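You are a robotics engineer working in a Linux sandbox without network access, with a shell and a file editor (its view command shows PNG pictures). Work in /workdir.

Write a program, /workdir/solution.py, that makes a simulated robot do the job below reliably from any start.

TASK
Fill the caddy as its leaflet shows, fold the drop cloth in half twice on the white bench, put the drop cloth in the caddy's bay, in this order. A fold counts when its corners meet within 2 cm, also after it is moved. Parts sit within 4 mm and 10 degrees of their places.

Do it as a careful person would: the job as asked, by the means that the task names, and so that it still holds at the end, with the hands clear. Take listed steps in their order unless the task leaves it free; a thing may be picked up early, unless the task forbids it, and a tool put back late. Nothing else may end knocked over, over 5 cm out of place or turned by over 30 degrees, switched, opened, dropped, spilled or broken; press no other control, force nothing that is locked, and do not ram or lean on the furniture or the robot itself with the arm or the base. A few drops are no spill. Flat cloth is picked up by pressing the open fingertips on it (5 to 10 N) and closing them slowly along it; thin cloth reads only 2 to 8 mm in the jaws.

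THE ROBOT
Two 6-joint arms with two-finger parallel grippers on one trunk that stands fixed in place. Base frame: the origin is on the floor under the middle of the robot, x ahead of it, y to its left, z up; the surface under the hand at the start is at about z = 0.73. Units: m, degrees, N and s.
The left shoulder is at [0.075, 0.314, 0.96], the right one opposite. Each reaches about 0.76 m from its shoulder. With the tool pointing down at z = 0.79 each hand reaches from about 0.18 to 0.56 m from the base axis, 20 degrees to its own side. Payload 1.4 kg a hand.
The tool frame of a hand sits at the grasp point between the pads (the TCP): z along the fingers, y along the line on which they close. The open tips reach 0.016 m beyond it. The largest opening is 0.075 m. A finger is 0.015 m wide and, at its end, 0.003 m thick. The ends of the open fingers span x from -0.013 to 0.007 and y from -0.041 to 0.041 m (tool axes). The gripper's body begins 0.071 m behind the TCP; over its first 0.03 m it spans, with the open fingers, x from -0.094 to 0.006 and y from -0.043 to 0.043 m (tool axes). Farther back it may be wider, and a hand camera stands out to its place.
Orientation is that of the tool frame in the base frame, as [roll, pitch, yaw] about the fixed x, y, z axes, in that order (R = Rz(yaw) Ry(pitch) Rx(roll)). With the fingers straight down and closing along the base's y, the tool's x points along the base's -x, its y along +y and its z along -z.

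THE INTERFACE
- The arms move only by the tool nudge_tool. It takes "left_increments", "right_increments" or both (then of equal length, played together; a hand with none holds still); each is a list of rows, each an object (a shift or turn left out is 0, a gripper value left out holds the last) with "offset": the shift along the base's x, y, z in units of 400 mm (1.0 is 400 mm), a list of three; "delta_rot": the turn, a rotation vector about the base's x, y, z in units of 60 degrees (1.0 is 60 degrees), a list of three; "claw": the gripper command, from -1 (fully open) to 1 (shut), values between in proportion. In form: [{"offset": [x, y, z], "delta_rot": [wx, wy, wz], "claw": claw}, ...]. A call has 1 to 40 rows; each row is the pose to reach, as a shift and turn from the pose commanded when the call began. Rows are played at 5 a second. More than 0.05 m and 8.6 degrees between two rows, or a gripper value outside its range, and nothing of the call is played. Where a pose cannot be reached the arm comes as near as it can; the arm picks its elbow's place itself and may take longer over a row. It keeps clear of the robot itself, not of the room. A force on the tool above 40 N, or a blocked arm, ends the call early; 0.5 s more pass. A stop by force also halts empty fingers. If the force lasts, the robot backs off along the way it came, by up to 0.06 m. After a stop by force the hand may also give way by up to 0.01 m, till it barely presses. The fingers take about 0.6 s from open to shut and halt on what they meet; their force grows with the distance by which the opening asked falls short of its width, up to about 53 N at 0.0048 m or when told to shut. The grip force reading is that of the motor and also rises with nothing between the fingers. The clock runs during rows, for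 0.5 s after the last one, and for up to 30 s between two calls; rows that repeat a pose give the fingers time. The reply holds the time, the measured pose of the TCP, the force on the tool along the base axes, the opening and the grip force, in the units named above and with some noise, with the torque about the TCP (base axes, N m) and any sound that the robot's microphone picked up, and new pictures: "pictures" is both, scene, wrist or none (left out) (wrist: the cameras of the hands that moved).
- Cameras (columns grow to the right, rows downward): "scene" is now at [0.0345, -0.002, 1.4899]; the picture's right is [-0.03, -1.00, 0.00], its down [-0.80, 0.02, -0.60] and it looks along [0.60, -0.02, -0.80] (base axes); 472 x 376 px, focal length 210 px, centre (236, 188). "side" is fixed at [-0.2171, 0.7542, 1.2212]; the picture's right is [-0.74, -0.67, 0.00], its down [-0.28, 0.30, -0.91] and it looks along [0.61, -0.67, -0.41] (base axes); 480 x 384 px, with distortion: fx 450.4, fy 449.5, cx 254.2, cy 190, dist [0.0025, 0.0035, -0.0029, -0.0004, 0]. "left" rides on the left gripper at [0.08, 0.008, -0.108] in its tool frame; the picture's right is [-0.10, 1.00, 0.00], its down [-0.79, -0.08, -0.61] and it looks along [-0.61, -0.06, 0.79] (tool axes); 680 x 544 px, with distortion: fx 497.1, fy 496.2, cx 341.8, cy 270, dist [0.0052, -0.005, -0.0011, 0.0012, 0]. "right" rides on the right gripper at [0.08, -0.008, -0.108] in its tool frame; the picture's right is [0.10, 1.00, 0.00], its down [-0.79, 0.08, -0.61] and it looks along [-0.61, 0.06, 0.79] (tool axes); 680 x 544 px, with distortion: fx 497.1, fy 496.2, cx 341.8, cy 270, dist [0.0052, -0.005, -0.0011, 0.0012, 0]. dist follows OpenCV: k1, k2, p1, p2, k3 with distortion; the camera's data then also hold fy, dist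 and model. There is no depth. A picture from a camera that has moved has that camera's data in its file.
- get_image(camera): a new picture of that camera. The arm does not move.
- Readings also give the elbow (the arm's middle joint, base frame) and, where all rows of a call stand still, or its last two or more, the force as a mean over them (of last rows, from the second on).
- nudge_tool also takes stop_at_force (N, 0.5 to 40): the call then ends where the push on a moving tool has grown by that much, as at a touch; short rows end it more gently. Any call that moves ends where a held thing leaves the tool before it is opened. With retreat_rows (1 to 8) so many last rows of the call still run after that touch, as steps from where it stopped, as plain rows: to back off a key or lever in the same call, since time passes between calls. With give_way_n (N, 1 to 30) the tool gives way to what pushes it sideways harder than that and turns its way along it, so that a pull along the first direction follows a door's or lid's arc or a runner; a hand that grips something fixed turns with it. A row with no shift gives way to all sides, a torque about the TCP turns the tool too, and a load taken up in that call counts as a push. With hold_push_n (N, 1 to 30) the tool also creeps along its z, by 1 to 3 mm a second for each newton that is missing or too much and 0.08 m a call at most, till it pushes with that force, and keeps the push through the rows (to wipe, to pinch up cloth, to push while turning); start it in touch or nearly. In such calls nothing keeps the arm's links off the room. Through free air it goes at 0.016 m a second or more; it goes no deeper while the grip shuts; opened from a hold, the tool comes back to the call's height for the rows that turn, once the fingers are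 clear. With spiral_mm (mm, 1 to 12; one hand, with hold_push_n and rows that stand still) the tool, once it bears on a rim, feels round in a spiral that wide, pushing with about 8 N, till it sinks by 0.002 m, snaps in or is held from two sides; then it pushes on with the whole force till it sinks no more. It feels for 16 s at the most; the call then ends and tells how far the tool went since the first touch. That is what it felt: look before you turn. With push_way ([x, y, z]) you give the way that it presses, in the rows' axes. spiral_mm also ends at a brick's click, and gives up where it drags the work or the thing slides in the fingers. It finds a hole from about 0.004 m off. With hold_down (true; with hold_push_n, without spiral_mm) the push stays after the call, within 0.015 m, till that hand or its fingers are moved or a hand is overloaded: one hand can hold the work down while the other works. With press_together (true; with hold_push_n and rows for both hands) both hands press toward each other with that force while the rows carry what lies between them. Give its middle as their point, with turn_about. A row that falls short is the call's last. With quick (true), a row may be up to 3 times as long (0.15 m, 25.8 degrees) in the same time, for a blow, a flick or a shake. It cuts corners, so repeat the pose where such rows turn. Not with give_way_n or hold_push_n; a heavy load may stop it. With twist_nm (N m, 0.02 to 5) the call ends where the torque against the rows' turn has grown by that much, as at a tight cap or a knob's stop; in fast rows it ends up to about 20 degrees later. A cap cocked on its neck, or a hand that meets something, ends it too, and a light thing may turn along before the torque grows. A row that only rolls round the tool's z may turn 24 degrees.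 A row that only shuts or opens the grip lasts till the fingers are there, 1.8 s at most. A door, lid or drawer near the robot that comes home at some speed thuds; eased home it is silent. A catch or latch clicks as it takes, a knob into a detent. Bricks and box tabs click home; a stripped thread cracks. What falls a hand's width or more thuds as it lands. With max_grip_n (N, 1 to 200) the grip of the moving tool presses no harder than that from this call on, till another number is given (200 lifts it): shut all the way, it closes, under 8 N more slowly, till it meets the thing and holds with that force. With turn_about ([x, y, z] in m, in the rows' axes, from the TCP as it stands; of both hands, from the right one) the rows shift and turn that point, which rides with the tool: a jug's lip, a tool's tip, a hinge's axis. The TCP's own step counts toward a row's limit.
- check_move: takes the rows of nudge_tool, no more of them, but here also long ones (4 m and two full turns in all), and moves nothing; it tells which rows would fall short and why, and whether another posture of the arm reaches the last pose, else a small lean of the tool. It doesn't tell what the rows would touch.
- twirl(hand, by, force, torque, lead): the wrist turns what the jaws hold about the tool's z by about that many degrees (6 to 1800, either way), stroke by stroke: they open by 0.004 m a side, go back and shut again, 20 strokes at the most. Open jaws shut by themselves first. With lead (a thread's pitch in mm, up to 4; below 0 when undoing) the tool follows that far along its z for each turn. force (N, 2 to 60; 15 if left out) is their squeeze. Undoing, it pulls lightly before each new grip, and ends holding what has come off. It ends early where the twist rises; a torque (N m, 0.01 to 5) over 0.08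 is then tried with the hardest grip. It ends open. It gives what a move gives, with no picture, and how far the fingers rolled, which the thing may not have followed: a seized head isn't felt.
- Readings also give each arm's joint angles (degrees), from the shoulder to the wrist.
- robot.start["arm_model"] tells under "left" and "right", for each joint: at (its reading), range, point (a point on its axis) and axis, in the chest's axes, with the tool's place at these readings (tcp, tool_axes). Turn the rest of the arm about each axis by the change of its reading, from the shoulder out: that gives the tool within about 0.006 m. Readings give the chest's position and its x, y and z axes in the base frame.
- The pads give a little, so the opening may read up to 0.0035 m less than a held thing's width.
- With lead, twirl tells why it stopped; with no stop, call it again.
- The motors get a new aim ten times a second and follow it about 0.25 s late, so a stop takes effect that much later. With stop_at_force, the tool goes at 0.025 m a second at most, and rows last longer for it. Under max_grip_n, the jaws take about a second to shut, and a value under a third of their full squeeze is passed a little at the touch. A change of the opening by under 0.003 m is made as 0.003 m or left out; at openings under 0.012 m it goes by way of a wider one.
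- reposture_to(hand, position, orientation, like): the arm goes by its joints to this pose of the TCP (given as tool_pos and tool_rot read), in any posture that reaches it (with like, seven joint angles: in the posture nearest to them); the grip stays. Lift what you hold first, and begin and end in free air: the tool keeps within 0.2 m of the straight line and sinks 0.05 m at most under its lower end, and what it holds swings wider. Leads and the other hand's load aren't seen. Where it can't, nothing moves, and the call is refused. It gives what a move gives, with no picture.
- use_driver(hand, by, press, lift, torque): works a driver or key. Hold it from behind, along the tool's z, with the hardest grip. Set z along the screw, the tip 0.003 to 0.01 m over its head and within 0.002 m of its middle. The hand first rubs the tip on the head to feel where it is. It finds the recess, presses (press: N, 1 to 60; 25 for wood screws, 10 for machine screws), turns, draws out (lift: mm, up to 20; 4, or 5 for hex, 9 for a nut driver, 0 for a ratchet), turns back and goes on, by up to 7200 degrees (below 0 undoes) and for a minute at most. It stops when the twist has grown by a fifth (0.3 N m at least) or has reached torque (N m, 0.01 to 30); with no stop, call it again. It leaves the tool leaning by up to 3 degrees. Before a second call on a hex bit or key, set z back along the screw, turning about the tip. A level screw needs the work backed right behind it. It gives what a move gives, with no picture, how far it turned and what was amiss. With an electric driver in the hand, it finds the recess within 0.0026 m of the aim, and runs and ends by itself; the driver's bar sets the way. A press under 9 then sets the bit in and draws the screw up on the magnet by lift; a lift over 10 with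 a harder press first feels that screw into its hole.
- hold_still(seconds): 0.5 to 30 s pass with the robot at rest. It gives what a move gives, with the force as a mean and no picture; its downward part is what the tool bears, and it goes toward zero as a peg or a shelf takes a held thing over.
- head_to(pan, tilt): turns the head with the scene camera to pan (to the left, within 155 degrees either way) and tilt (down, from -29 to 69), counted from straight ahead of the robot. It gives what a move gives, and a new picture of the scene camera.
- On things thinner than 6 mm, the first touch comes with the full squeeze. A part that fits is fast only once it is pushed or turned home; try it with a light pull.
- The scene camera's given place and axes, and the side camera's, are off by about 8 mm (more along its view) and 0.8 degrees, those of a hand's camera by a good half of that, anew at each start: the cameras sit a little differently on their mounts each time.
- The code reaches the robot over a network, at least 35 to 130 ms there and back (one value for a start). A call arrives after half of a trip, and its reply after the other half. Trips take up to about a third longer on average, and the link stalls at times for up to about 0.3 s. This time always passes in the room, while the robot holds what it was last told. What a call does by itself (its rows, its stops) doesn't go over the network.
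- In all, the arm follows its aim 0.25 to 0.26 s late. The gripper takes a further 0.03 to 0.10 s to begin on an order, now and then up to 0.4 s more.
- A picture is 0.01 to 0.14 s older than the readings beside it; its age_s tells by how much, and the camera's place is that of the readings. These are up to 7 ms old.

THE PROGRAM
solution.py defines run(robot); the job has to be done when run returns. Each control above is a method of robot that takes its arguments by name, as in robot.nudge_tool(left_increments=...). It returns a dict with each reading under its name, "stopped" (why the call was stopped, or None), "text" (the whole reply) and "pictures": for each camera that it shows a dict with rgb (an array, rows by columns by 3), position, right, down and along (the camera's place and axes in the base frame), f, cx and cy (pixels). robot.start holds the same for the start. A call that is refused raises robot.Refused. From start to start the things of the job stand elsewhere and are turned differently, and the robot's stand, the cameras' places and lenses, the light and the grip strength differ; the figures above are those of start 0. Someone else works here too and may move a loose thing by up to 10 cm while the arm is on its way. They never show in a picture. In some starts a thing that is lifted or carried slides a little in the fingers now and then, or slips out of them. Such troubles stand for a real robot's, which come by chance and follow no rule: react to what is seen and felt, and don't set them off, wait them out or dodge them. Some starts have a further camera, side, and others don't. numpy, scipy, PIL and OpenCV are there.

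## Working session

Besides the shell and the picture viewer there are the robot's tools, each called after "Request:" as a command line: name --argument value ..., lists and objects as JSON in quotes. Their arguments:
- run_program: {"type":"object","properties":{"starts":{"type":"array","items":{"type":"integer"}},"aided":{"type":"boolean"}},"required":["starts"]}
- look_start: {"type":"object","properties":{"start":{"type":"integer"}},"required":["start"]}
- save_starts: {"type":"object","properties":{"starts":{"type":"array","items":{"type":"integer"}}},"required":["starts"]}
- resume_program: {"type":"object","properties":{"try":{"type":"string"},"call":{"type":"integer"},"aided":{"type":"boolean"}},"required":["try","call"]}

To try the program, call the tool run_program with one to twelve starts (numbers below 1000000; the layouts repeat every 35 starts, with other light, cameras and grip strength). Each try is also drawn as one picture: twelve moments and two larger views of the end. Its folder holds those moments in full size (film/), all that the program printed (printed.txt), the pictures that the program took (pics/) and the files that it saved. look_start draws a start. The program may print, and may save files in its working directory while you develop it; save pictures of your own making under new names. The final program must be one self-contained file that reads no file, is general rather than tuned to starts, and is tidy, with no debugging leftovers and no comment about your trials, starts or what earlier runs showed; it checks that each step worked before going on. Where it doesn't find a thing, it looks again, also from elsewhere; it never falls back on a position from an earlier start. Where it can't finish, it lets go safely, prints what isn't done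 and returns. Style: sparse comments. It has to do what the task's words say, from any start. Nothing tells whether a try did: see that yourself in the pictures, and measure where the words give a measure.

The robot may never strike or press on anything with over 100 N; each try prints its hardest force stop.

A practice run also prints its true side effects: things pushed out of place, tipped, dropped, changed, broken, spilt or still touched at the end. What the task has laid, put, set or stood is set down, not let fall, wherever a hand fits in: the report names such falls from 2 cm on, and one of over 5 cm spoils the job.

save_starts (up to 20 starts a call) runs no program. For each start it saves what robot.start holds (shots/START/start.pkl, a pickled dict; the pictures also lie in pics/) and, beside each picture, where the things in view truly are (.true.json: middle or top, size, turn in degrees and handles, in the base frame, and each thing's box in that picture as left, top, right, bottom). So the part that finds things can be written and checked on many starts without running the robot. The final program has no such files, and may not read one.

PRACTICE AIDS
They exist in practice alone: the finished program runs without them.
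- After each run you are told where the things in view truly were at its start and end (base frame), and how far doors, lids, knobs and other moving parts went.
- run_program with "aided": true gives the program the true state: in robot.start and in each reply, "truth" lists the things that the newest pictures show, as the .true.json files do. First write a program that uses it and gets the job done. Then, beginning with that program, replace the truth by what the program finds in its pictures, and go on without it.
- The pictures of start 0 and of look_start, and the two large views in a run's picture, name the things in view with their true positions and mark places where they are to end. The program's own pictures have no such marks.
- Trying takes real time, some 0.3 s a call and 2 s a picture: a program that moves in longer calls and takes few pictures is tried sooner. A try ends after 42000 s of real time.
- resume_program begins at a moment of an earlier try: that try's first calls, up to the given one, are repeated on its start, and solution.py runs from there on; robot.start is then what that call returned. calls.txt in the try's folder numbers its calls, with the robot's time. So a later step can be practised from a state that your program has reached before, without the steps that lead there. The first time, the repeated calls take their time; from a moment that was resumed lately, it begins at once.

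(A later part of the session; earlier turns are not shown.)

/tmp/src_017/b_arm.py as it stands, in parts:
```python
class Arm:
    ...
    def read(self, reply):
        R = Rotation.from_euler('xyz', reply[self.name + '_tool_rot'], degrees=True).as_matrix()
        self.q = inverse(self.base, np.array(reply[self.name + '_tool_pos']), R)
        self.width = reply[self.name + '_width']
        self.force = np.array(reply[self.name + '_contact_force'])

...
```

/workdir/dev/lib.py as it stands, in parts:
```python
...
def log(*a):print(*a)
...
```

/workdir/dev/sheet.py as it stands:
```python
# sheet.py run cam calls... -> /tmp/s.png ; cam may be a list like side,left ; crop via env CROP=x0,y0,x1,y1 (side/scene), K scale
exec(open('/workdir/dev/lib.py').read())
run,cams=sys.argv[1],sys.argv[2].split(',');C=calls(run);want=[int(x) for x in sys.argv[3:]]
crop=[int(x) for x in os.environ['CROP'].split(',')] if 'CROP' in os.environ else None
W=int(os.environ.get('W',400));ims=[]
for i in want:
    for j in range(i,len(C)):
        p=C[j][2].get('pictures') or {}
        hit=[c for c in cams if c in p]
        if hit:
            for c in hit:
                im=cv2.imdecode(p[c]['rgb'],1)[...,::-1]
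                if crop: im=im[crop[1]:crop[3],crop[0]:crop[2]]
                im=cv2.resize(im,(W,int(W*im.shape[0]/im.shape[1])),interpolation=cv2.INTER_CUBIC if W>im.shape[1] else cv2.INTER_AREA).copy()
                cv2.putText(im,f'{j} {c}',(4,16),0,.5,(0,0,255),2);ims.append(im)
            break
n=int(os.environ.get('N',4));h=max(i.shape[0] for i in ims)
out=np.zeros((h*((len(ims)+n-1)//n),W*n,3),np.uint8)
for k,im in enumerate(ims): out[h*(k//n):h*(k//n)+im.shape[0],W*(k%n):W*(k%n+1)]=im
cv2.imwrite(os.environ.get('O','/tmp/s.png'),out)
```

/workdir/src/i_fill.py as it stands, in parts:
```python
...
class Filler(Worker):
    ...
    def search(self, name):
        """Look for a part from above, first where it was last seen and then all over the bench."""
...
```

View /tmp/s.png

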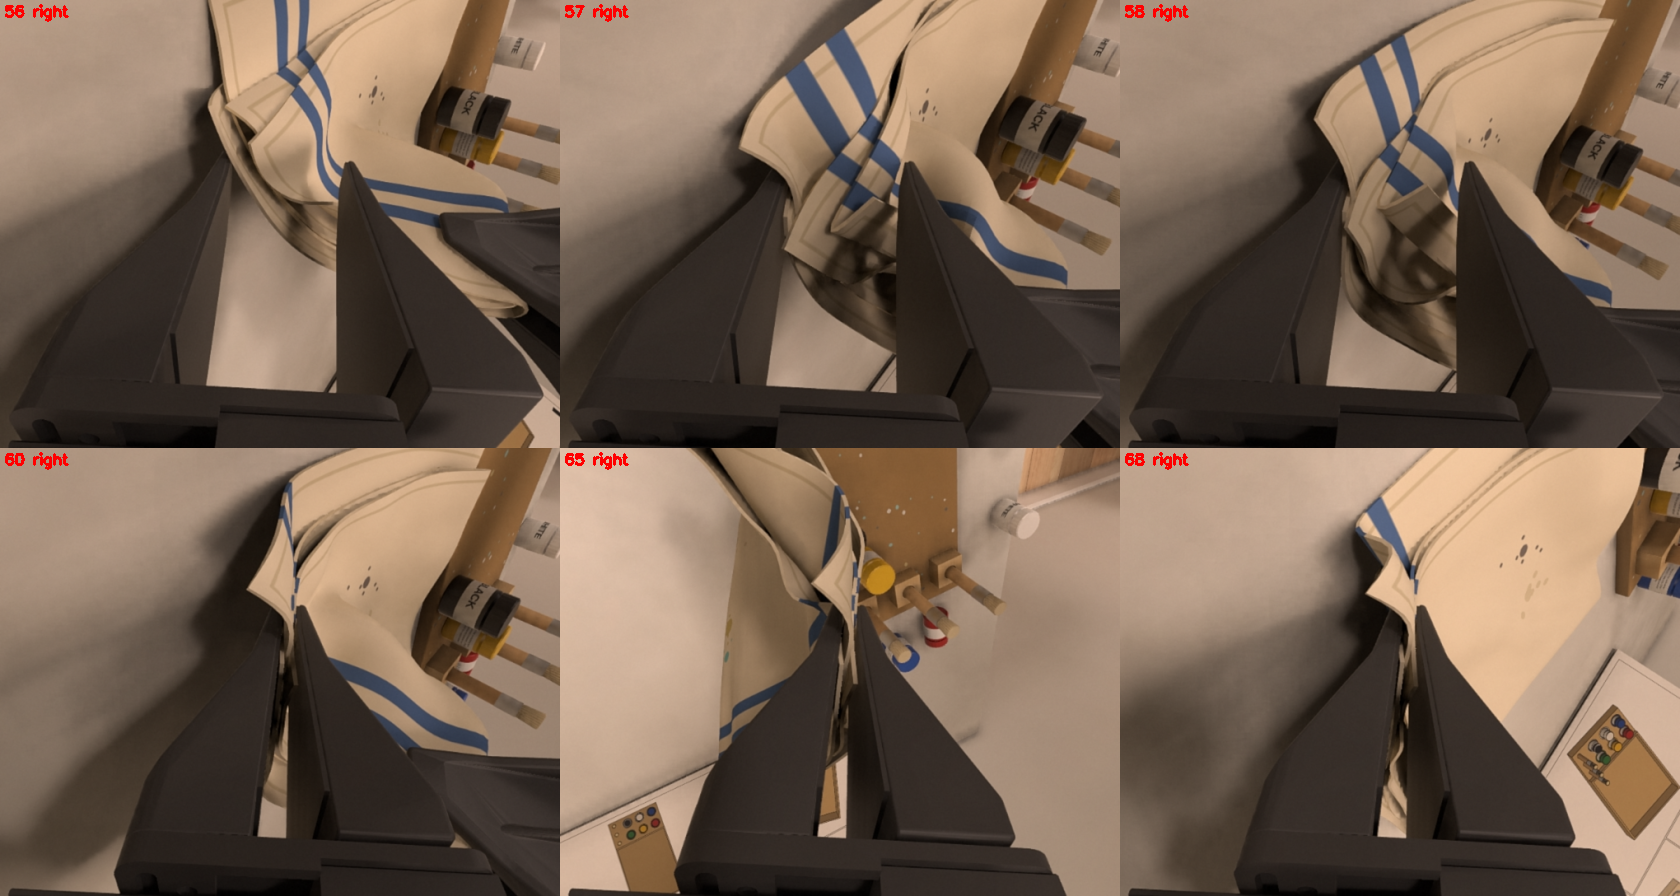

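```bash
cd /workdir; python - <<'E'
import subprocess,re,cv2,numpy as np,os
rows=[]
for s in (1,2,5,8,12):
    t=open(f'runs/022_start{s}/log.txt').read()
    n=int(re.search(r'(\d+) entered',t).group(1))
    subprocess.run(f'W=380 N=4 O=/tmp/r.png python dev/sheet.py 022_start{s} right {n-1} {n} {n+1} {n+3}',shell=True)
    rows.append(cv2.imread('/tmp/r.png'))
cv2.imwrite('/tmp/s.png',np.vstack(rows))
E
```

```text
(no output)
```

View /tmp/s.png

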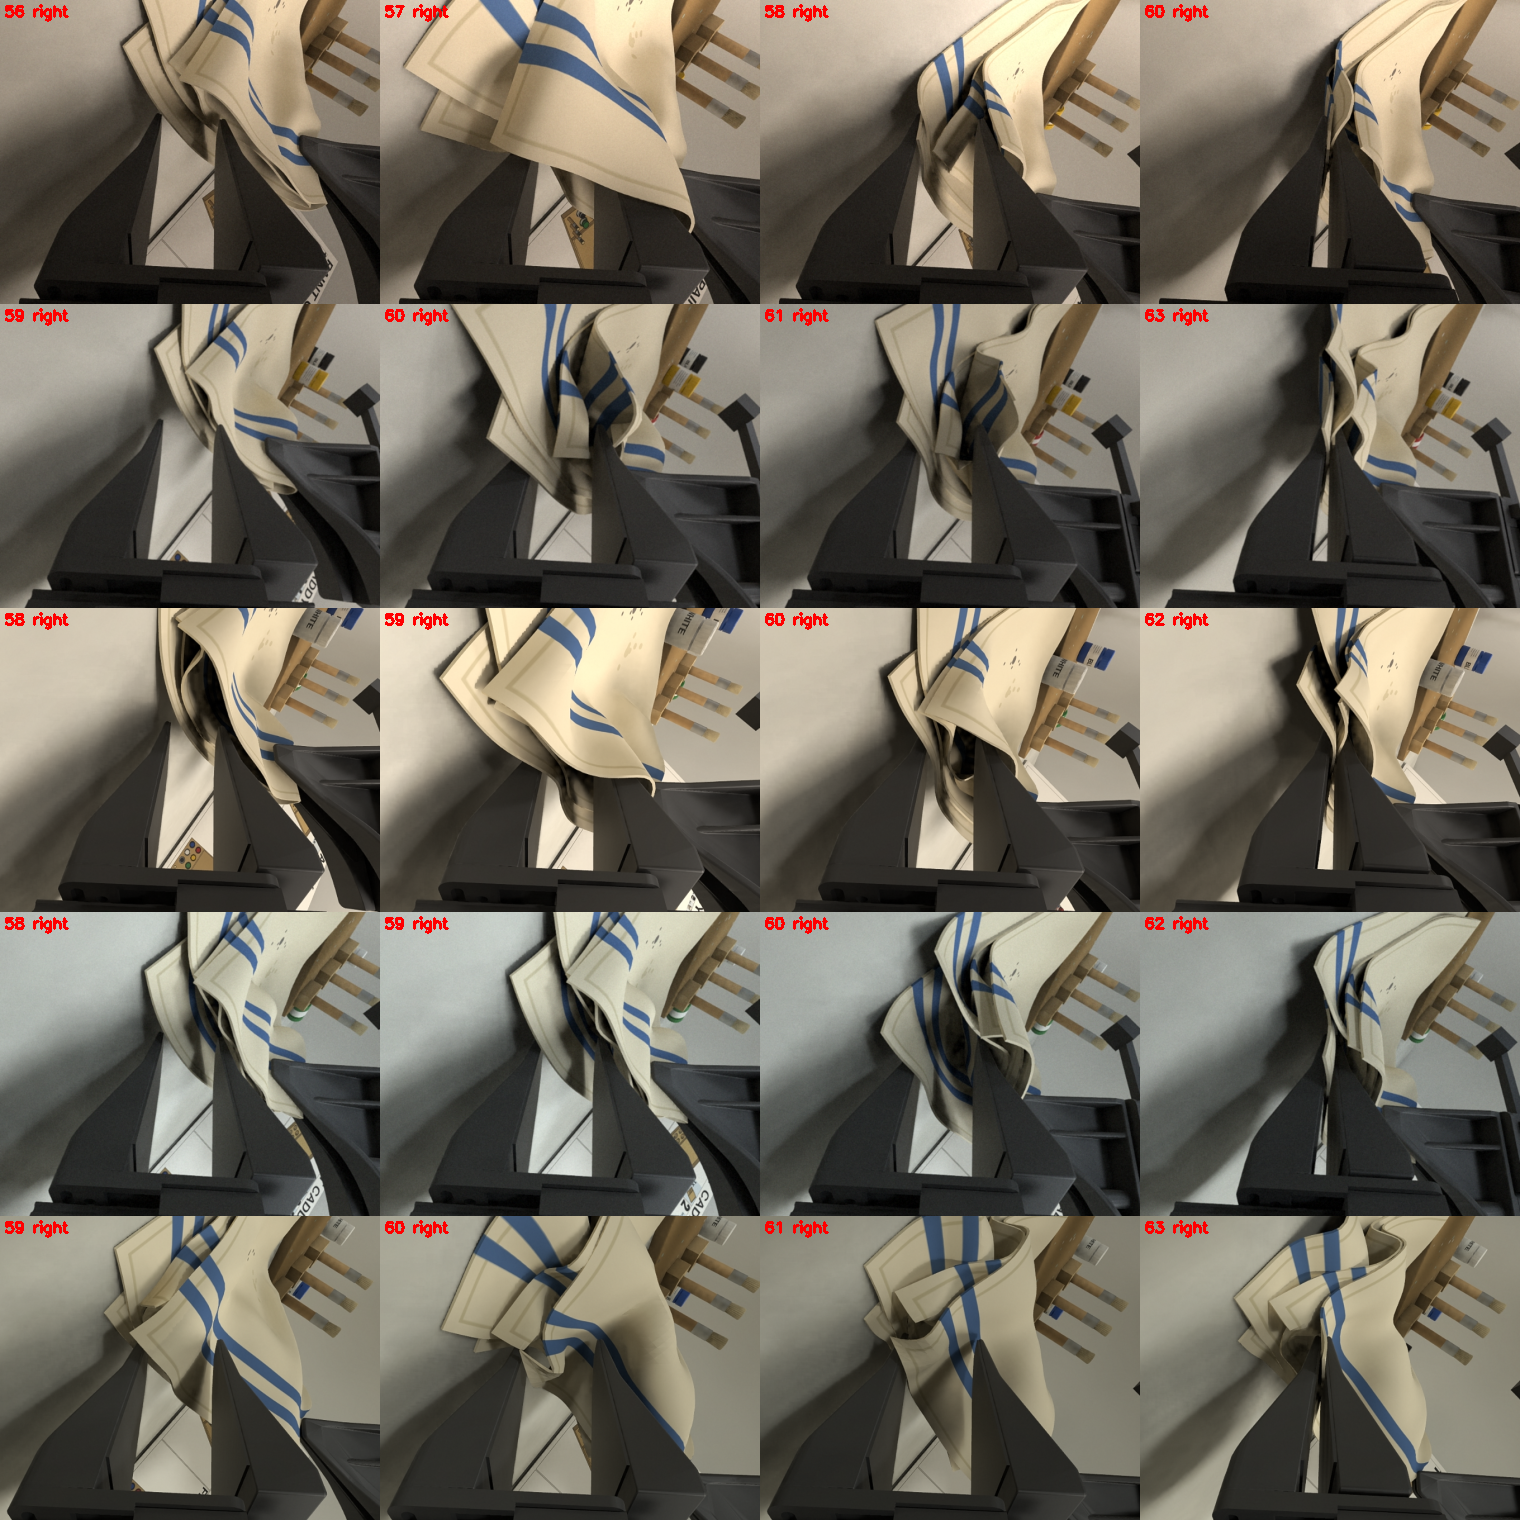

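```bash
cd /workdir
cat dev/x8.py | cut -c1-330; for s in 1 2 3 5 7 13 16; do echo == $s; grep -E "FOLD|errors|spread|goal" runs/012_start$s/log.txt | cut -c1-240; done
```

```text
if 'Fake' not in globals(): Fake = int
def setup(robot):
    w = fresh_state(Worker, Recorder(robot)); oc = np.array(w.robot.truth['drop cloth']['own_corners'])
    true = Sheet([*oc.mean(0)[:2], bearing(oc[3] + oc[2] - oc[0] - oc[1])]); sh = Sheet(w.world.sheet.place)
    w.mine = lambda p: sh.world(true.local(np.array(p)))
    for c in PAINTS:
        t = w.robot.truth.get(c + ' paint pot')
        if t and not isinstance(robot, Fake): w.world.parts[c] = Part(c, w.mine(t['centre']) - [0, 0, .022])
    return w
def show(w, tag, cams=('scene',)):
    c, top, op = corners_now(w, cams); log('   CLOTH', tag, w.robot.n, 't %.0f' % w.reply['time'], c.round(3).tolist(), top, op); return w.mine(c)
def plan(w, tips, wishes, *a, **k):
    t = time.time(); poses, lack = fit_attitudes(w.world, tips, wishes, *a, **k)
    dev = lambda R, wish: (lambda d: '%d/%d' % (np.degrees(wrap(d[0])), np.degrees(norm(d[1:]))))(attitude_of(R) - wish)
    log('   GAPS %.3f' % lack, ' | '.join(' '.join(dev(R[i], wishes[arm][i]) for i in ((-1,) if len(R) < 3 else (3, 6, 9, -1))) for arm, (p, R) in poses.items()))
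    if lack > .012: raise Trouble('lack')
    return poses
class Nip:
    def __init__(s, a, point, heading, opening, lean, slide=np.zeros(3), tilt=0):
        radial = bearing(point - a.base); s.a, s.point, s.opening, s.slide = a, point, opening, slide
        s.heading = radial + wrap(heading - radial); s.wish = attitude(s.heading, radians(lean)); s.roll = np.sign(slide @ level(heading + pi / 2)) * radians(tilt)
def pinch(w, nips, force=6, rows=6):
    arms = [n.a for n in nips]
    poses = plan(w, {n.a: n.point - np.outer([1, 0], n.slide) for n in nips}, {n.a: [n.wish] * 2 for n in nips}, [3, .5, .5], .04, {n.a: n.roll for n in nips})
    for n in nips: n.pose = tip_pose(n.point - n.slide, attitude_of(poses[n.a][1][1]))
    mid = np.mean([n.point for n in nips], 0)
    at = lambda dz, out=0: {n.a: n.a.raised(n.pose[0] + out * n.a.side * NORTH, n.pose[1], n.pose[0][2] + dz) for n in nips}
    w.travel(at(.05, .03 * (len(nips) - 1)), openings={n.a: n.opening for n in nips})
    w.reach(at(.015), tries=1); w.reach(at(.004), .0015, speed=.25, pictures='wrist'); note(w, 'over', *arms)
    log('   goal', [n.pose[0] for n in nips], [round(n.opening, 4) for n in nips])
    q0 = {a: a.aim for a in arms}
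    w.move({a: a.line([(p - .004 * UP, R)]) for a, (p, R) in at(0).items()}, .15, free=False); note(w, 'touched', *arms)
    goal = {a: push_aim(a, -force * UP) for a in arms}
    w.send({a: list(np.linspace(a.aim, goal[a], 4)[1:]) for a in arms}); note(w, 'pressed', *arms)
    dq = {}
    for n in nips:
        p, R = n.a.pose(); dq[n.a] = n.a.joints(p + n.slide, R) - n.a.q
    t = np.arange(1, rows + 1) / rows
    ok = w.send({a: list(goal[a] + np.outer(t, dq[a])) for a in arms}, {n.a: n.opening * (1 - t) for n in nips}); note(w, 'closed', *arms)
    if ok: w.send({a: list(np.linspace(a.aim, q0[a] + dq[a], 3)) for a in arms}, pictures='wrist')
    else: w.grip({a: 0 for a in arms}, 2, pictures='wrist')
    note(w, 'eased', *arms)
def tip_now(a): p, R = a.pose(); return p + R @ [.001, 0, .0145]
def drape(w, arms, hang, goal, way, spin, back=20, stretch=0, floor=BENCH, high=0, lead=.05, drag=.015, vary=False):
    tips = np.array([tip_now(a) for a in arms]); mid = tips.mean(0); offs = (tips - mid) * [1, 1, 0]; offs += unit(offs) * stretch / 2
    begin = goal - way * (hang + drag + .4 * lead); top = max(floor + hang + .028, high); bent = at_height(begin + way * lead, floor + hang - .018); end = at_height(goal, floor + .009)
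    keys = [(at_height(mid, z), 0) for z in (mid[2], BENCH + .25 * hang, BENCH + .65 * hang, BENCH + hang + .028)]
    keys += [(at_height(mid + t * (begin - mid), top), t) for t in (.33, .66, 1)] + [(at_height(begin, floor + hang + .012), 1)]
    keys += [(bent + t * (end - bent), 1) for t in (0, .25, .5, .75, 1)]
    way_of = {a: np.array([c + about(UP, spin * t) @ off for c, t in keys]) for a, off in zip(arms, offs)}; wishes = {}
    for a in arms:
        now = attitude_of(a.pose()[1]); now[0] = bearing(tip_now(a) - a.base) + wrap(now[0] - bearing(tip_now(a) - a.base))
        wishes[a] = np.array([[now[0] + spin * t, *((about(UP, spin * t) @ [*now[1:], 0])[:2] - radians(back) * way[:2] * np.clip((k - 8) / 4, 0, 1))] for k, (c, t) in enumerate(keys)])
    weights = np.full((len(keys), 3), .4); weights[:, 0] = .8; weights[0] = 10; weights[6:9] = 1.2, .8, .8
    poses = plan(w, way_of, wishes, weights, 0.); first = 1
    for last, speed in ((4, .5), (7, .5), (9, .25), (13, .4)):
        if last == 7 and vary:
            for more in (.008, -.008, 0):
                w.move({a: a.line([(p[3] + more / 2 * unit(off), R[3])]) for (a, (p, R)), off in zip(poses.items(), offs)}, .3); note(w, 'arc 5', *arms); show(w, 'arc', ('side',))
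        w.move({a: a.line(list(zip(p[first:last], R[first:last]))) for a, (p, R) in poses.items()}, speed, rest=2 * (last == 7), pictures='both' if last != 9 else 'scene'); note(w, 'arc %d' % last, *arms); first = last
        show(w, 'arc', ('side',) if last != 13 else ('scene',))
        if last == 4 and min(a.width for a in arms) < .0007: raise Trouble('lost')
    w.grip({a: .024 for a in arms}, 2)
    out = {a: (a.pose()[0] - .025 * a.pose()[1][:, 2] + .012 * way, a.pose()[1]) for a in arms}
    w.move({a: a.line([a.raised(*pose, pose[0][2] + dz) for dz in (.001, .05)]) for a, pose in out.items()}, .4, pictures='wrist')
def room(w):
    b = w.world.board.world([[x, y, 0] for x in (-.075, .075) for y in (-.145, .145)]); c = w.world.caddy.world([[x, y, 0] for x in (-.105, .105) for y in (-.188, .188)])
    return c[:, 1].max(), b[:, 1].min()
THETA = float(os.environ.get('THETA', 52)); CX = float(os.environ.get('CX', .405))
def fold1(w, size):
    sh = w.world.sheet; hx, hy = Sheet.HALF; ex, ey = sh.frame[1].T[:2]; w.park(*w.arms); low, high = room(w)
    C = np.array([max(CX, sh.place[0] - .075), np.clip(0, low + .18, high - .18), BENCH]); m = w.mirror = -1 if C[1] > 0 else 1; way = level(m * radians(THETA)); spin = m * radians(THETA) - sh.place[2]
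    pinch(w, [Nip(a, sh.world([0, a.side * (hy - .016), .001]), bearing(-a.side * ey), size, 15) for a in w.arms]); show(w, 'pinched')
    drape(w, w.arms, hx - .012, C + way * .085, way, spin)
    c = show(w, 'FOLD1', ('side', 'scene')); log('   FOLD1 errors', size, [np.round([(p - q) @ way, (p - q) @ np.cross(UP, way), p[2] - q[2]], 3) for p, q in ((c[0], c[3]), (c[1], c[2]))], 'centre off', ((c.mean(0) + .1 * way - C) @ np.c_[way, np.cross(UP, way)]).round(3))
    if isinstance(w.robot, Fake): c = np.array([C - .1 * way + s * hy * np.cross(UP, way) for s in (1, -1, -1, 1)]) + .003 * UP
    if max(norm(c[0] - c[3]), norm(c[1] - c[2])) > .045: raise Trouble('fold 1 too bad')
    for target in (-.08, .06):
        w.travel({a: w.viewpoint(a, C + target * way * a.side * m + a.side * .1 * np.cross(UP, way), .33, 0, 10, lowest=.88) if a.side * m * target < 0 else w.parking(a) for a in w.arms}, pictures='both'); show(w, 'look1', ())
    return c
def fold2(w, c, size, inside, force, stretch, away):
    side = unit((c[3] - c[2]) * [1, 1, 0]); way = np.cross(side, UP); mid = at_height((c[2] + c[3]) / 2, BENCH + .001); strip = (c[0] + c[1] - c[2] - c[3]) @ way / 2
    at_crest, at_open = (w.left, w.right) if way[1] > 0 else (w.right, w.left); m = w.mirror; w.park(*w.arms)
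    pinch(w, [Nip(at_crest, mid + (.178 + strip / 2) * way + .002 * UP, bearing(-way), .05, 25), Nip(at_open, mid + (max(strip, 0) + inside) * way, bearing(way), size, 25)], force); show(w, 'pinched')
    low, high = room(w); C = np.array([max(.39, w.world.sheet.place[0] - .09), max(-.03, low + .14), BENCH]); way2 = level(m * radians(-10)) * away
    drape(w, [at_crest, at_open], .137, C + way2 * .06, way2, m * radians(80) - bearing(way), stretch=stretch, lead=.045, vary=True)
    c = show(w, 'FOLD2', ('side', 'scene')); inward = level(m * radians(80)); log('   FOLD2 spread %.3f' % max(norm(p - q) for p in c for q in c), ((c - c.mean(0)) @ np.c_[way2, inward, UP] * 1000).round().tolist(), 'off', ((c.mean(0) - C) @ np.c_[way2, inward]).round(3))
    if isinstance(w.robot, Fake): c = np.array([C - .073 * way2 - .1 * inward] * 4)
    w.travel({w.left: w.viewpoint(w.left, c.mean(0) + .03 * way2 + .04 * inward, .3, 0, 10, lowest=.86), w.right: w.parking(w.right)}, pictures='both'); show(w, 'look2', ()); w.park(w.left)
    return c, way2, inward
def carry(w, c, along, inward, outside, inside, force):
    if max(norm(p - q) for p in c for q in c) > .05: raise Trouble('fold 2 too bad')
    a = w.right; corner = at_height(c.mean(0), BENCH + .002); cad = w.world.caddy; u = unit(.16 * along + .18 * inward)
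    w.travel({a: w.viewpoint(a, corner + .03 * along + .04 * inward, .28, 0, 0, lowest=.84)}, pictures='wrist'); show(w, 'packet')
    bay = cad.world([0, .055, 0]); best = []; hang = .245 - (inside if outside > 0 else inside - .012)
    for way in np.outer([1, -1], cad.frame[1][:, 1]):
        for s in (1, -1):
            h0, h1 = bearing(-u) + s * pi / 2, bearing(way) + s * pi / 2; r0, r1 = bearing(corner - a.base), bearing(bay - a.base)
            best.append((max(abs(wrap(h0 - r0)), abs(wrap(h1 - r1))) + 5 * max(0, norm((bay + .08 * way - a.base)[:2]) - .55), way, r0 + wrap(h0 - r0), r1 + wrap(h1 - r1)))
    _, way, h0, h1 = min(best, key=lambda b: b[0]); size = inside + outside
    n = Nip(a, corner + inside * u, h0, size, 0, u * size / 2, 2) if outside > 0 else Nip(a, corner + (inside - size / 2) * u, h0, size, 0)
    pinch(w, [n], force); show(w, 'pinched')
    w.move({a: a.line([(a.pose()[0] + .05 * UP, a.pose()[1])])}, .4, pictures='wrist'); show(w, 'lifted')
    drape(w, [a], hang, bay + way * (hang - .03) / 2, way, h1 - h0, 15, floor=BENCH + .008, high=BENCH + hang + .06, lead=.025, drag=0)
    c = show(w, 'BAY', ('side', 'scene')); log('   BAY spread %.3f' % max(norm(p - q) for p in c for q in c), outside, inside, cad.local(c).round(3).tolist())
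    w.travel({a: w.viewpoint(a, bay, .3, 0, 0, lowest=.88)}, pictures='wrist'); show(w, 'end')
PLANS = {1: (.05, (.05, .012, 7, 0, 1), (.016, .045, 9)), 2: (.044, (.04, .012, 7, 0, -1), (-.015, .06, 12)),
         3: (.05, (.04, .010, 14, 0, 1), (.016, .035, 9)), 5: (.044, (.05, .012, 14, 0, -1), (-.02, .07, 18)),
         6: (.05, (.034, .012, 10, 0, -1), (.016, .055, 9)), 7: (.044, (.044, .018, 7, .004, 1), (-.012, .052, 12)),
         9: (.05, (.044, .012, 10, .004, 1), (.016, .045, 14)), 12: (.04, (.05, .02, 10, 0, 1), (-.015, .07, 8)),
         13: (.05, (.04, .015, 7, .004, 1), (.016, .04, 9)), 16: (.04, (.06, .012, 7, 0, 1), (-.02, .06, 20))}
def run(robot):
    w = setup(robot); t0 = time.time(); w.robot.head_to(pan=0, tilt=60); P = PLANS[START]
    try: carry(w, *fold2(w, fold1(w, P[0]), *P[1]), *P[2])
    except Exception: log(traceback.format_exc()); print('ERR')
    log('real %.0f' % (time.time() - t0))
== 1
   goal [array([0.3973, 0.1191, 0.7467]), array([ 0.3984, -0.1489,  0.7467])] [0.05, 0.05]
   CLOTH FOLD1 22 t 44 [[0.234, 0.001, 0.733], [0.471, -0.176, 0.733], [0.476, -0.17, 0.731], [0.235, 0.005, 0.731]] 0.747 0.51
   FOLD1 errors 0.05 [array([-0.004, -0.002,  0.002]), array([-0.008,  0.   ,  0.002])] centre off [ 0.011 -0.009]
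   goal [array([0.4645, 0.0693, 0.7489]), array([ 0.363 , -0.0716,  0.7469])] [0.05, 0.05]
   CLOTH FOLD2 52 t 108 [[0.304, -0.113, 0.735], [0.317, -0.127, 0.731], [0.305, -0.115, 0.731], [0.302, -0.112, 0.732]] 0.75 0.26
   FOLD2 spread 0.021 [[-4.0, 3.0, 3.0], [12.0, -8.0, -1.0], [-2.0, 1.0, -1.0], [-6.0, 4.0, -0.0]] off [-0.064 -0.094]
   goal [array([ 0.3223, -0.1036,  0.7465])] [0.061]
   BAY spread 0.134 0.016 0.045 [[-0.01, -0.058, 0.014], [0.055, 0.055, 0.007], [-0.013, -0.051, 0.007], [-0.015, -0.059, 0.007]]
== 2
   goal [array([0.4481, 0.1671, 0.7467]), array([ 0.4492, -0.1009,  0.7467])] [0.044, 0.044]
   CLOTH FOLD1 24 t 44 [[0.225, 0.01, 0.733], [0.458, -0.176, 0.734], [0.46, -0.172, 0.732], [0.228, 0.015, 0.731]] 0.745 0.52
   FOLD1 errors 0.044 [array([-0.006, -0.001,  0.002]), array([-0.004, -0.001,  0.002])] centre off [ 0.003 -0.002]
   goal [array([0.4614, 0.0658, 0.7489]), array([ 0.3528, -0.0701,  0.7469])] [0.05, 0.04]
   CLOTH FOLD2 55 t 115 [[0.41, -0.14, 0.731], [0.441, -0.134, 0.731], [0.459, -0.066, 0.735], [0.406, -0.022, 0.731]] 0.771 0.27
   FOLD2 spread 0.118 [[10.0, -52.0, -1.0], [-20.0, -41.0, -1.0], [-25.0, 29.0, 3.0], [35.0, 63.0, -1.0]] off [-0.053 -0.049]
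== 3
   goal [array([0.4892, 0.118 , 0.7465]), array([ 0.4869, -0.1491,  0.7467])] [0.05, 0.05]
   CLOTH FOLD1 24 t 46 [[0.244, 0.003, 0.733], [0.467, -0.194, 0.731], [0.496, -0.174, 0.731], [0.266, 0.012, 0.731]] 0.743 0.51
   FOLD1 errors 0.05 [array([-0.021,  0.012,  0.002]), array([-0.034,  0.011,  0.   ])] centre off [0.027 0.009]
   goal [array([0.4818, 0.0555, 0.7489]), array([ 0.3771, -0.071 ,  0.7469])] [0.05, 0.04]
== 5
   goal [array([0.4581, 0.2553, 0.7467]), array([ 0.4545, -0.0126,  0.7467])] [0.044, 0.044]
   CLOTH FOLD1 22 t 44 [[0.468, 0.208, 0.733], [0.225, 0.035, 0.733], [0.227, 0.03, 0.732], [0.469, 0.204, 0.731]] 0.745 0.51
   FOLD1 errors 0.044 [array([-0.004,  0.002,  0.002]), array([-0.005,  0.002,  0.001])] centre off [0.011 0.011]
   goal [array([ 0.4633, -0.0382,  0.7489]), array([0.3635, 0.1046, 0.7469])] [0.05, 0.05]
   CLOTH FOLD2 53 t 107 [[0.43, 0.117, 0.731], [0.433, 0.103, 0.731], [0.418, -0.028, 0.731], [0.512, 0.029, 0.731]] 0.761 0.31
   FOLD2 spread 0.145 [[6.0, -64.0, 0.0], [6.0, -50.0, 0.0], [45.0, 76.0, 0.0], [-58.0, 38.0, 0.0]] off [-0.077 -0.039]
== 7
   goal [array([0.429 , 0.1881, 0.7455]), array([ 0.4217, -0.076 ,  0.7467])] [0.044, 0.044]
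   CLOTH FOLD1 22 t 43 [[0.234, 0.004, 0.733], [0.466, -0.183, 0.733], [0.47, -0.182, 0.732], [0.238, 0.005, 0.731]] 0.744 0.52
   FOLD1 errors 0.044 [array([-0.003,  0.002,  0.002]), array([-0.003,  0.002,  0.001])] centre off [ 0.005 -0.003]
   goal [array([0.4622, 0.0667, 0.7489]), array([ 0.3585, -0.0665,  0.7469])] [0.05, 0.044]
   CLOTH FOLD2 53 t 99 [[0.304, -0.127, 0.735], [0.328, -0.145, 0.731], [0.304, -0.13, 0.731], [0.303, -0.126, 0.733]] 0.76 0.26
   FOLD2 spread 0.031 [[-7.0, 4.0, 2.0], [20.0, -9.0, -2.0], [-6.0, 1.0, -2.0], [-8.0, 5.0, 0.0]] off [-0.066 -0.104]
   goal [array([ 0.3328, -0.1017,  0.7465])] [0.04]
   BAY spread 0.345 -0.012 0.052 [[0.002, 0.13, 0.007], [-0.039, -0.072, 0.03], [-0.171, -0.168, 0.001], [-0.164, -0.162, 0.017]]
== 13
   goal [array([0.4402, 0.2699, 0.7461]), array([0.4395, 0.0043, 0.7467])] [0.05, 0.05]
   CLOTH FOLD1 23 t 43 [[0.514, 0.244, 0.731], [0.256, 0.095, 0.733], [0.244, 0.08, 0.734], [0.484, 0.256, 0.731]] 0.749 0.53
   FOLD1 errors 0.05 [array([0.028, 0.016, 0.   ]), array([-0.004,  0.019, -0.001])] centre off [0.02  0.018]
   goal [array([0.4707, 0.0244, 0.7489]), array([0.3718, 0.16  , 0.7469])] [0.05, 0.04]
   CLOTH FOLD2 54 t 100 [[0.318, 0.118, 0.731], [0.325, 0.155, 0.734], [0.31, 0.151, 0.734], [0.313, 0.142, 0.731]] 0.762 0.26
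   FOLD2 spread 0.038 [[-3.0, 23.0, -1.0], [11.0, -12.0, 2.0], [-5.0, -10.0, 2.0], [-3.0, -1.0, -1.0]] off [-0.062 -0.099]
   goal [array([0.3208, 0.1434, 0.747 ])] [0.056]
   BAY spread 0.145 0.016 0.04 [[-0.042, 0.071, 0.007], [-0.012, -0.063, 0.012], [0.001, -0.068, 0.007], [0.01, -0.057, 0.007]]
== 16
   goal [array([0.4554, 0.1227, 0.7463]), array([ 0.4579, -0.1437,  0.7467])] [0.04, 0.04]
   CLOTH FOLD1 24 t 50 [[0.24, -0.031, 0.733], [0.493, -0.186, 0.734], [0.494, -0.185, 0.732], [0.244, -0.022, 0.731]] 0.753 0.51
   FOLD1 errors 0.04 [array([-0.01 , -0.002,  0.002]), array([-0.001,  0.   ,  0.002])] centre off [ 0.024 -0.029]
   goal [array([0.4793, 0.0587, 0.7489]), array([ 0.3856, -0.0876,  0.7469])] [0.05, 0.06]
   CLOTH FOLD2 53 t 107 [[0.296, -0.129, 0.736], [0.301, -0.117, 0.731], [0.29, -0.113, 0.731], [0.3, -0.123, 0.734]] 0.762 0.26
   FOLD2 spread 0.018 [[1.0, -8.0, 3.0], [4.0, 4.0, -2.0], [-8.0, 6.0, -2.0], [4.0, -2.0, 1.0]] off [-0.065 -0.094]
   goal [array([ 0.3419, -0.0869,  0.7465])] [0.04]
```

```bash
cd /workdir; cat src/p_cloth.py; cat src/e_world.py; cat dev/lib.py | cut -c1-220; ls shots | tr '\n' ' '
```

```text
# ------------------------------------------------------------------- cloth

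def attitude(heading, lean, towards=None):
    """A hand's heading, and the level vector by which its fingers lean."""
    return np.r_[heading, lean * level(heading if towards is None else towards)[:2]]


def attitude_of(R):
    lean = np.arccos(-R[2, 2]) * unit(R[:2, 2])
    return np.r_[bearing(-turn([-lean[1], lean[0], 0]) @ R[:, 0]), lean]


def tip_pose(tips, attitudes):
    """Tool poses whose fingertips rest on these points."""
    heading, x, y = np.moveaxis(attitudes, -1, 0)
    R = turn(np.stack([y, -x, 0 * x], -1)) @ hand_frame(heading, 0)
    return tips - R @ [0.001, 0, 0.0145] + UP * 0.0055 * np.abs(R[..., 2, :1]), R


def fit_attitudes(world, tips, wishes, weights, width, rolls=None):
    """Hand attitudes along the ways of the fingertips, as near to the wishes as reach and room allow.

    With rolls, the closing lines keep these slopes. Gives the poses and the worst shortfall in metres.
    """
    arms, wish = list(tips), np.array(list(wishes.values()))
    spheres = hand_spheres(width)
    spheres = spheres[spheres[:, 2] < -0.01]

    def shortfalls(attitudes):
        poses = {arm: tip_pose(tips[arm], a) for arm, a in zip(arms, attitudes)}
        postures = {arm: arm.joints(*pose) for arm, pose in poses.items()}
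        lacks = [0.025 - arms_gap(postures, width)] if len(arms) > 1 else []
        for arm, (p, R) in poses.items():
            lacks += [*(0.1 * (0.16 - margins(postures[arm]))).T, 0.016 - trunk_clearance(arm, spheres, p, R),
                      0.018 - world.clearance(spheres, p, R)]
        return np.maximum(lacks, 0), poses

    def residuals(x):
        attitudes = wish + (x - 10).reshape(wish.shape)
        lacks, poses = shortfalls(attitudes)
        slopes = [30 * (poses[arm][1][:, 2, 1] - roll) for arm, roll in (rolls or {}).items()]
        bends = 2 * np.diff(attitudes - wish, axis=1, prepend=(attitudes - wish)[:, :1])
        return np.vstack([150 * lacks, *slopes, *((attitudes - wish) * weights).mT, *bends.mT]).T.ravel()

    x = np.full(wish.size, 10.0)
    count = wish.shape[1]
    near = np.eye(count) + np.eye(count, k=-1)
    pattern = np.tile(np.kron(near, np.ones((len(residuals(x)) // count, 3))), len(arms))
    x = least_squares(residuals, x, jac_sparsity=pattern, bounds=(8.9, 11.1), diff_step=1e-3, max_nfev=40, ftol=1e-3).x
    lacks, poses = shortfalls(wish + (x - 10).reshape(wish.shape))
    if lacks.max() > 0.004: log('   GAPS which', np.unravel_index(lacks.argmax(), lacks.shape), lacks.shape)  #D
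    return poses, lacks.max()


# ----------------------------------------------------------- room to move

DEPTH = 0.018


class Part:
    """A paint pot (named by its colour) or a brush (numbered), maybe sunk in a hole."""

    def __init__(self, name, foot, axis=UP, sunk=0):
        self.name, self.foot, self.axis = name, np.array(foot, float), np.array(axis, float)
        self.is_pot, self.sunk = name in PAINTS, sunk
        self.radius, self.length = (0.015, 0.044) if self.is_pot else (0.007, 0.098)

    def __str__(self):
        return f'the {self.name} pot' if self.is_pot else f'brush {self.name + 1}'

    @property
    def upright(self):
        return self.axis[2] > 0.8

    @property
    def middle(self):
        return self.along(self.length / 2)

    def along(self, distance):
        return self.foot + np.multiply.outer(distance, self.axis)

    def moved(self, p, R):
        return Part(self.name, R @ self.foot + p, R @ self.axis, self.sunk)

    def seen_from(self, p, R):
        return Part(self.name, (self.foot - p) @ R, self.axis @ R, self.sunk)

    def reversed(self):
        return Part(self.name, self.along(self.length), -self.axis)

    def levelled(self):
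        """Exactly standing or lying, if it nearly is."""
        axis = unit(self.axis * ([0, 0, 1] if abs(self.axis[2]) > 0.99 else [1, 1, 0] if abs(self.axis[2]) < 0.1 else 1))
        return Part(self.name, self.middle - axis * self.length / 2, axis, self.sunk)

    def distance(self, points):
        return cylinder_distance(points - self.middle, self.axis, self.radius, self.length)

    def spheres(self):
        centres = self.along(np.linspace(self.radius, self.length - self.radius, int(self.length / self.radius)))
        return np.c_[centres, np.full(len(centres), 1.1 * self.radius)]


def outside(*excesses):
    return np.sqrt(sum(np.maximum(e, 0) ** 2 for e in excesses)) + np.minimum(reduce(np.maximum, excesses), 0)


def box_distance(points, low, high):
    return outside(*(np.maximum(a - x, x - b) for x, a, b in zip(np.moveaxis(points, -1, 0), low, high)))


def cylinder_distance(offsets, axis, radius, length):
    axial = offsets @ axis
    radial = np.sqrt(np.abs(np.einsum('...i,...i', offsets, offsets) - axial ** 2))
    return outside(radial - radius, np.abs(axial) - length / 2)


@cache
def hand_spheres(width):
    """The hand as spheres (x, y, z, radius) in the tool frame."""
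    spheres = [(80, 0, -108, 24), (45, 0, -125, 14), (-44, 0, -120, 34), (-44, 0, -165, 42)]
    spheres += [(x, y, -86, 17) for x in (-79, -55, -31, -8) for y in (-42, -14, 14, 42)]
    for z, front, thick in ((15, -5, 3), (8, -10, 4.5), (0, -17, 5.5), (-8, -24, 7), (-17, -32, 9), (-28, -42, 14),
                            (-40, -53, 19), (-52, -66, 24), (-64, -82, 24)):
        pad = [(x, 0) for x in np.linspace(front, 6.5, 2 + int(-front / 11))]
        back = [(6.5, thick), (front / 2, 0.7 * thick), (front, 0.3 * thick)]
        spheres += [(x, side * (500 * width + y), z, 0.5) for x, y in pad + back for side in (1, -1)]
    return np.array(spheres) / 1000


def placed(spheres, p, R):
    return spheres[:, :3] @ R.mT + p[..., None, :]


class World:
    """What is known about the bench."""

    def __init__(self, caddy, board, sheet, arms=()):
        self.arms = arms
        self.caddy, self.board, self.sheet = self.landmarks = caddy, board, sheet
        self.parts = {i: self.brush_at_home(i) for i in range(3)}
        self.done = set()

    def brush_at_home(self, i):
        return Part(i, self.board.world([0.052 * (i - 1), 0.105, Board.TOP]), sunk=DEPTH)

    def seat(self, name):
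        """The part as it is to sit in the caddy."""
        return Part(name, self.caddy.world([*Caddy.HOLES[name][:2], Caddy.FLOOR]), sunk=DEPTH)

    def regions(self, points):
        """Which points lie over the bench, the cloth, the board and the caddy."""
        sheet, board, caddy = (mark.local(points)[..., :2] for mark in (self.sheet, self.board, self.caddy))
        bench = (np.abs(points[..., 0] - self.sheet.place[0]) < 0.27) & (np.abs(points[..., 1] + 0.1) < 0.7)
        return bench, *((np.abs(at) < half).all(-1) for at, half in ((sheet, Sheet.HALF), (board, (0.075, 0.145)), (caddy, (0.105, 0.188))))

    def floor(self, points):
        bench, sheet, board, caddy = self.regions(points)
        block = caddy & (self.caddy.local(points)[..., 1] < -0.078)
        return BENCH + np.select([block, caddy, board, sheet, bench], [Caddy.TOP, Caddy.FLOOR, Board.TOP, 0.001, 0], np.nan)

    def albedo(self, points):
        """The colour of the ground as a multiple of the bench's."""
        bench, sheet, board, caddy = (region[..., None] for region in self.regions(points))
        bench = bench & (points[..., 1:2] < self.board.place[1] + 0.15)
        return np.select([caddy, board, sheet, bench], np.array(
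            [(0.8, 0.69, 0.53), (0.77, 0.63, 0.44), (1.22, 1.19, 1.11), (1, 1, 1)]), np.nan)

    def distance(self, points, skip=()):
        """From points to the nearest thing other than the bench top; exact up to some centimetres."""
        def near(centre, radius):
            return box_distance(centre, low, high) < radius + 0.07

        flat = points.reshape(-1, 3).T.copy()
        low, high = flat.min(1, initial=9), flat.max(1, initial=-9)
        sheet = self.sheet.local(points)
        gaps = [np.maximum(0.82 * (Sheet.HALF[0] + 0.02 + 0.7 * sheet[..., 2] - sheet[..., 0]), np.abs(sheet[..., 1] + 0.03) - 0.27)]
        if near(self.caddy.frame[0], 0.215):
            at = self.caddy.local(points)
            gaps += [np.maximum(box_distance(at, (-0.105, -0.078, -1), (0.105, 0.188, Caddy.RIM)),
                                -box_distance(at, (-0.1, -0.073, Caddy.FLOOR), (0.1, 0.183, 1))),
                     box_distance(at, (-0.105, -0.188, -1), (0.105, -0.078, Caddy.TOP))]
        if near(self.board.frame[0], 0.165):
            at = self.board.local(points)
            gaps += [box_distance(at, (-0.075, -0.145, -1), (0.075, 0.145, Board.TOP)),
                     box_distance(at, (-0.067, 0.09, -1), (0.067, 0.12, 0.03))]
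        gaps += [part.distance(points) for name, part in self.parts.items() if name not in skip and near(part.middle, 0.03)]
        return reduce(np.minimum, gaps)

    def clearance(self, spheres, p, R, skip=()):
        points = placed(spheres, p, R)
        return (np.minimum(self.distance(points, skip), points[..., 2] - BENCH + 0.004) - spheres[:, 3]).min(-1)


def arm_spheres(posture, width):
    """Centres and radii of spheres that cover an arm, for one or many postures."""
    p, R, (_, shoulder, elbow, knuckle, wrist, _), axes = posture
    knob = elbow + 0.06 * unit(np.cross(knuckle - elbow, axes[2]))
    links = [(a + t * (b - a), r) for a, b, r in ((shoulder, elbow, 0.04), (knob, knuckle, 0.035)) for t in (0.2, 0.4, 0.6, 0.8)]
    links += [(elbow, 0.055), (knob, 0.048), (knuckle, 0.045), (wrist, 0.04), (wrist + 0.06 * axes[4], 0.038)]
    hand = hand_spheres(width)
    hand = hand[(hand[:, 3] > 0.01) | (np.arange(len(hand)) % 7 == 0)]
    centres = np.concatenate([np.stack([centre for centre, _ in links], -2), placed(hand, p, R)], -2)
    return centres, np.r_[[r for _, r in links], hand[:, 3]]


def arms_gap(postures, width):
    """Room between the arms: the lesser of the true one and the one that the robot reckons with."""
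    gaps = []
    for true in (0, 1):
        (a, ra), (b, rb) = (arm_spheres(arm.chain(q) if true else forward(arm.base, q), width) for arm, q in postures.items())
        squares = (a * a).sum(-1)[..., None] + (b * b).sum(-1)[..., None, :] - 2 * a @ b.mT
        gaps.append((np.sqrt(np.abs(squares)) - ra[:, None] - rb).min((-1, -2)))
    return np.minimum(*gaps)


def trunk_clearance(arm, spheres, p, R):
    """Distance to the robot's own trunk: the lesser of the true one and the one that the robot reckons with."""
    points = np.array([placed(spheres, p, R) + 0.004 * EAST, placed(spheres, *forward(arm.base, arm.joints(p, R))[:2])])
    plate = box_distance(points, (-1, -0.405, 0.79), (0.167, 0.405, 0.86))
    shoulder = cylinder_distance(points - arm.base - 1.05 * UP, UP, 0.09, 0.4)
    return (np.minimum(plate, shoulder) - spheres[:, 3]).min((0, -1)) - arm.shyness
import sys,glob,pickle,json,os,time
sys.path[:0]=['/workdir']
from tile import tile
for _f in sorted(glob.glob('/workdir/src/*.py')): exec(compile(open(_f).read(),_f,'exec'))
np.set_printoptions(precision=4,suppress=True,linewidth=170)
def bgr(a): return np.ascontiguousarray(np.clip(a,0,255).astype(np.uint8)[...,::-1])
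def shot(s): return pickle.load(open(f'/workdir/shots/{s}/start.pkl','rb'))
def truth(s): return json.load(open(f'/workdir/shots/{s%35}/pics/000_scene.true.json'))['things']
def dots(v,uv,col=(255,0,255),r=1,k=1):
    for u in np.reshape(uv,(-1,2)):
        if np.abs(u).max()<5000: cv2.circle(v,(int(((u[0]+.5)*k-.5)*16),int(((u[1]+.5)*k-.5)*16)),int(16*r),col,-1,cv2.LINE_AA,4)
def rect(view,o,ex,ey,nx,ny):
    i,j=np.meshgrid(np.arange(nx),np.arange(ny))
    v,s=view.sample(view.project(np.asarray(o)+i[...,None]*np.asarray(ex)+j[...,None]*np.asarray(ey)));return v,s
def calls(run,pics=True):
    d=glob.glob(f'/workdir/runs/{run}')[0];out=[]
    with open(d+'/calls.pkl','rb') as f:
        while True:
            try:out.append(pickle.load(f))
            except (EOFError,pickle.UnpicklingError):break
    return out
def decode(r):
    r=dict(r)
    if r.get('pictures'):r['pictures']={c:{**p,'rgb':cv2.imdecode(p['rgb'],1)} for c,p in r['pictures'].items()}
    return r
class EndOfLog(BaseException):pass
class Replay:
    class Refused(Exception):pass
    def __init__(s,run):s.c=calls(run);s.start=decode(s.c[0][2]);s.n=0;s.truth={};s._truth(s.start)
    def _truth(s,r):
        t=r.get('truth') or []
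        if isinstance(t,dict):t=t.get('things',[])
        if t:s.fresh=t
        for x in t:s.truth[x['name']]=x
    def __getattr__(s,name):
        if name.startswith('_'):raise AttributeError(name)
        def call(**k):
            s.n+=1
            if s.n>=len(s.c) or s.c[s.n][0]!=name:raise EndOfLog(f'{s.n} wanted {name}')
            s._truth(s.c[s.n][2]);return decode(s.c[s.n][2])
        return call
def log(*a):print(*a)
def true_marks(s):
    T={t['name']:t for t in truth(s)};oc=np.array(T['drop cloth']['own_corners']);c=T['paint caddy'];b=T['brown project board']
    return Caddy([*c['centre'][:2],radians(c['yaw'])]),Board([*b['centre'][:2],radians(b['yaw'])]),Sheet([*oc.mean(0)[:2],bearing(oc[3]+oc[2]-oc[0]-oc[1])])
def gauge(world,s):
    "p,R taking true coordinates to the program's"
    A=np.array([m.frame[0] for m in true_marks(s)[:2]]);B=np.array([world.caddy.frame[0],world.board.frame[0]])
    R=about(UP,bearing(B[1]-B[0])-bearing(A[1]-A[0]));return B[1]-R@A[1],R
def surveyed(run):
    w=Worker(Replay(run));w.world=w.overview();views=w.survey();return w,views
def saved(s):
    "world, views, true parts of a stored survey"
    d=pickle.load(open(f'/workdir/v/sv{s}.pkl','rb'));views=[]
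    for e in d['views']:
        v=View.__new__(View);v.__dict__.update(e);v.image=v.image.astype(np.float32);v.blurs={};v.name=v.arm;views.append(v)
    p,R=d['gauge'];T={}
    for t in d['truth']:
        if 'pot' in t['name']:T[t['name'].split()[0]]=(R@np.array(t['centre'])+p,t['tilt'],t['yaw'])
    return World(*(k(p) for k,p in zip((Caddy,Board,Sheet),d['marks']))),views,T
def crop_part(P,f,size=200,what=None):
    v=P.view;uv=v.project(f.middle);r=(f.length*.55+.012)*497/norm(v.p-f.middle);M=np.array([[2*r/size,0,uv[0]-r],[0,2*r/size,uv[1]-r]])
    src=bgr(v.image) if what is None else bgr(np.repeat(what[...,None],3,2)*255)
    im=cv2.warpAffine(src,M,(size,size),flags=cv2.WARP_INVERSE_MAP|cv2.INTER_CUBIC)
    pts,_,fa=(POT if f.is_pot else BRUSH).contour(f.foot[None],f.axis[None],v.p);dots(im,(v.project(pts[0][fa[0]])-uv+r)*size/2/r,r=.8);return im
def arms_of(run):
    d=pickle.load(open(glob.glob(f'/workdir/runs/{run}')[0]+'/state.pkl','rb'));arms={}
    for s in d['arms']:
        a=Arm.__new__(Arm);a.__dict__.update({'tilt':np.array([-.002*s['side'],.015,0]),'attempt':None,'failures':[],'shyness':0,**s});arms[a.name]=a
    w=World(*(k(p) for k,p in zip((Caddy,Board,Sheet),d['marks'])));w.arms=tuple(arms.values());return arms,w
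def view_of(c,n,arms,cam=None):
    r=decode(c[n][2]);cam=cam or next(iter(r['pictures']));a=arms[cam];a.read(r);return View(r['pictures'][cam],a).hide_gripper()
def arms_from(s):
    d=pickle.load(open(f'/workdir/states/s{s}.pkl','rb'));arms={}
    for x in d['arms']:
        a=Arm.__new__(Arm);a.__dict__.update({'tilt':np.array([-.002*x['side'],.015,0]),'attempt':None,'failures':[],'shyness':0,**x});arms[a.name]=a
    w=World(*(k(p) for k,p in zip((Caddy,Board,Sheet),d['marks'])));w.arms=tuple(arms.values());return arms,w
0 1 10 11 12 13 14 15 16 17 18 19 2 3 4 5 6 7 8 9 
```

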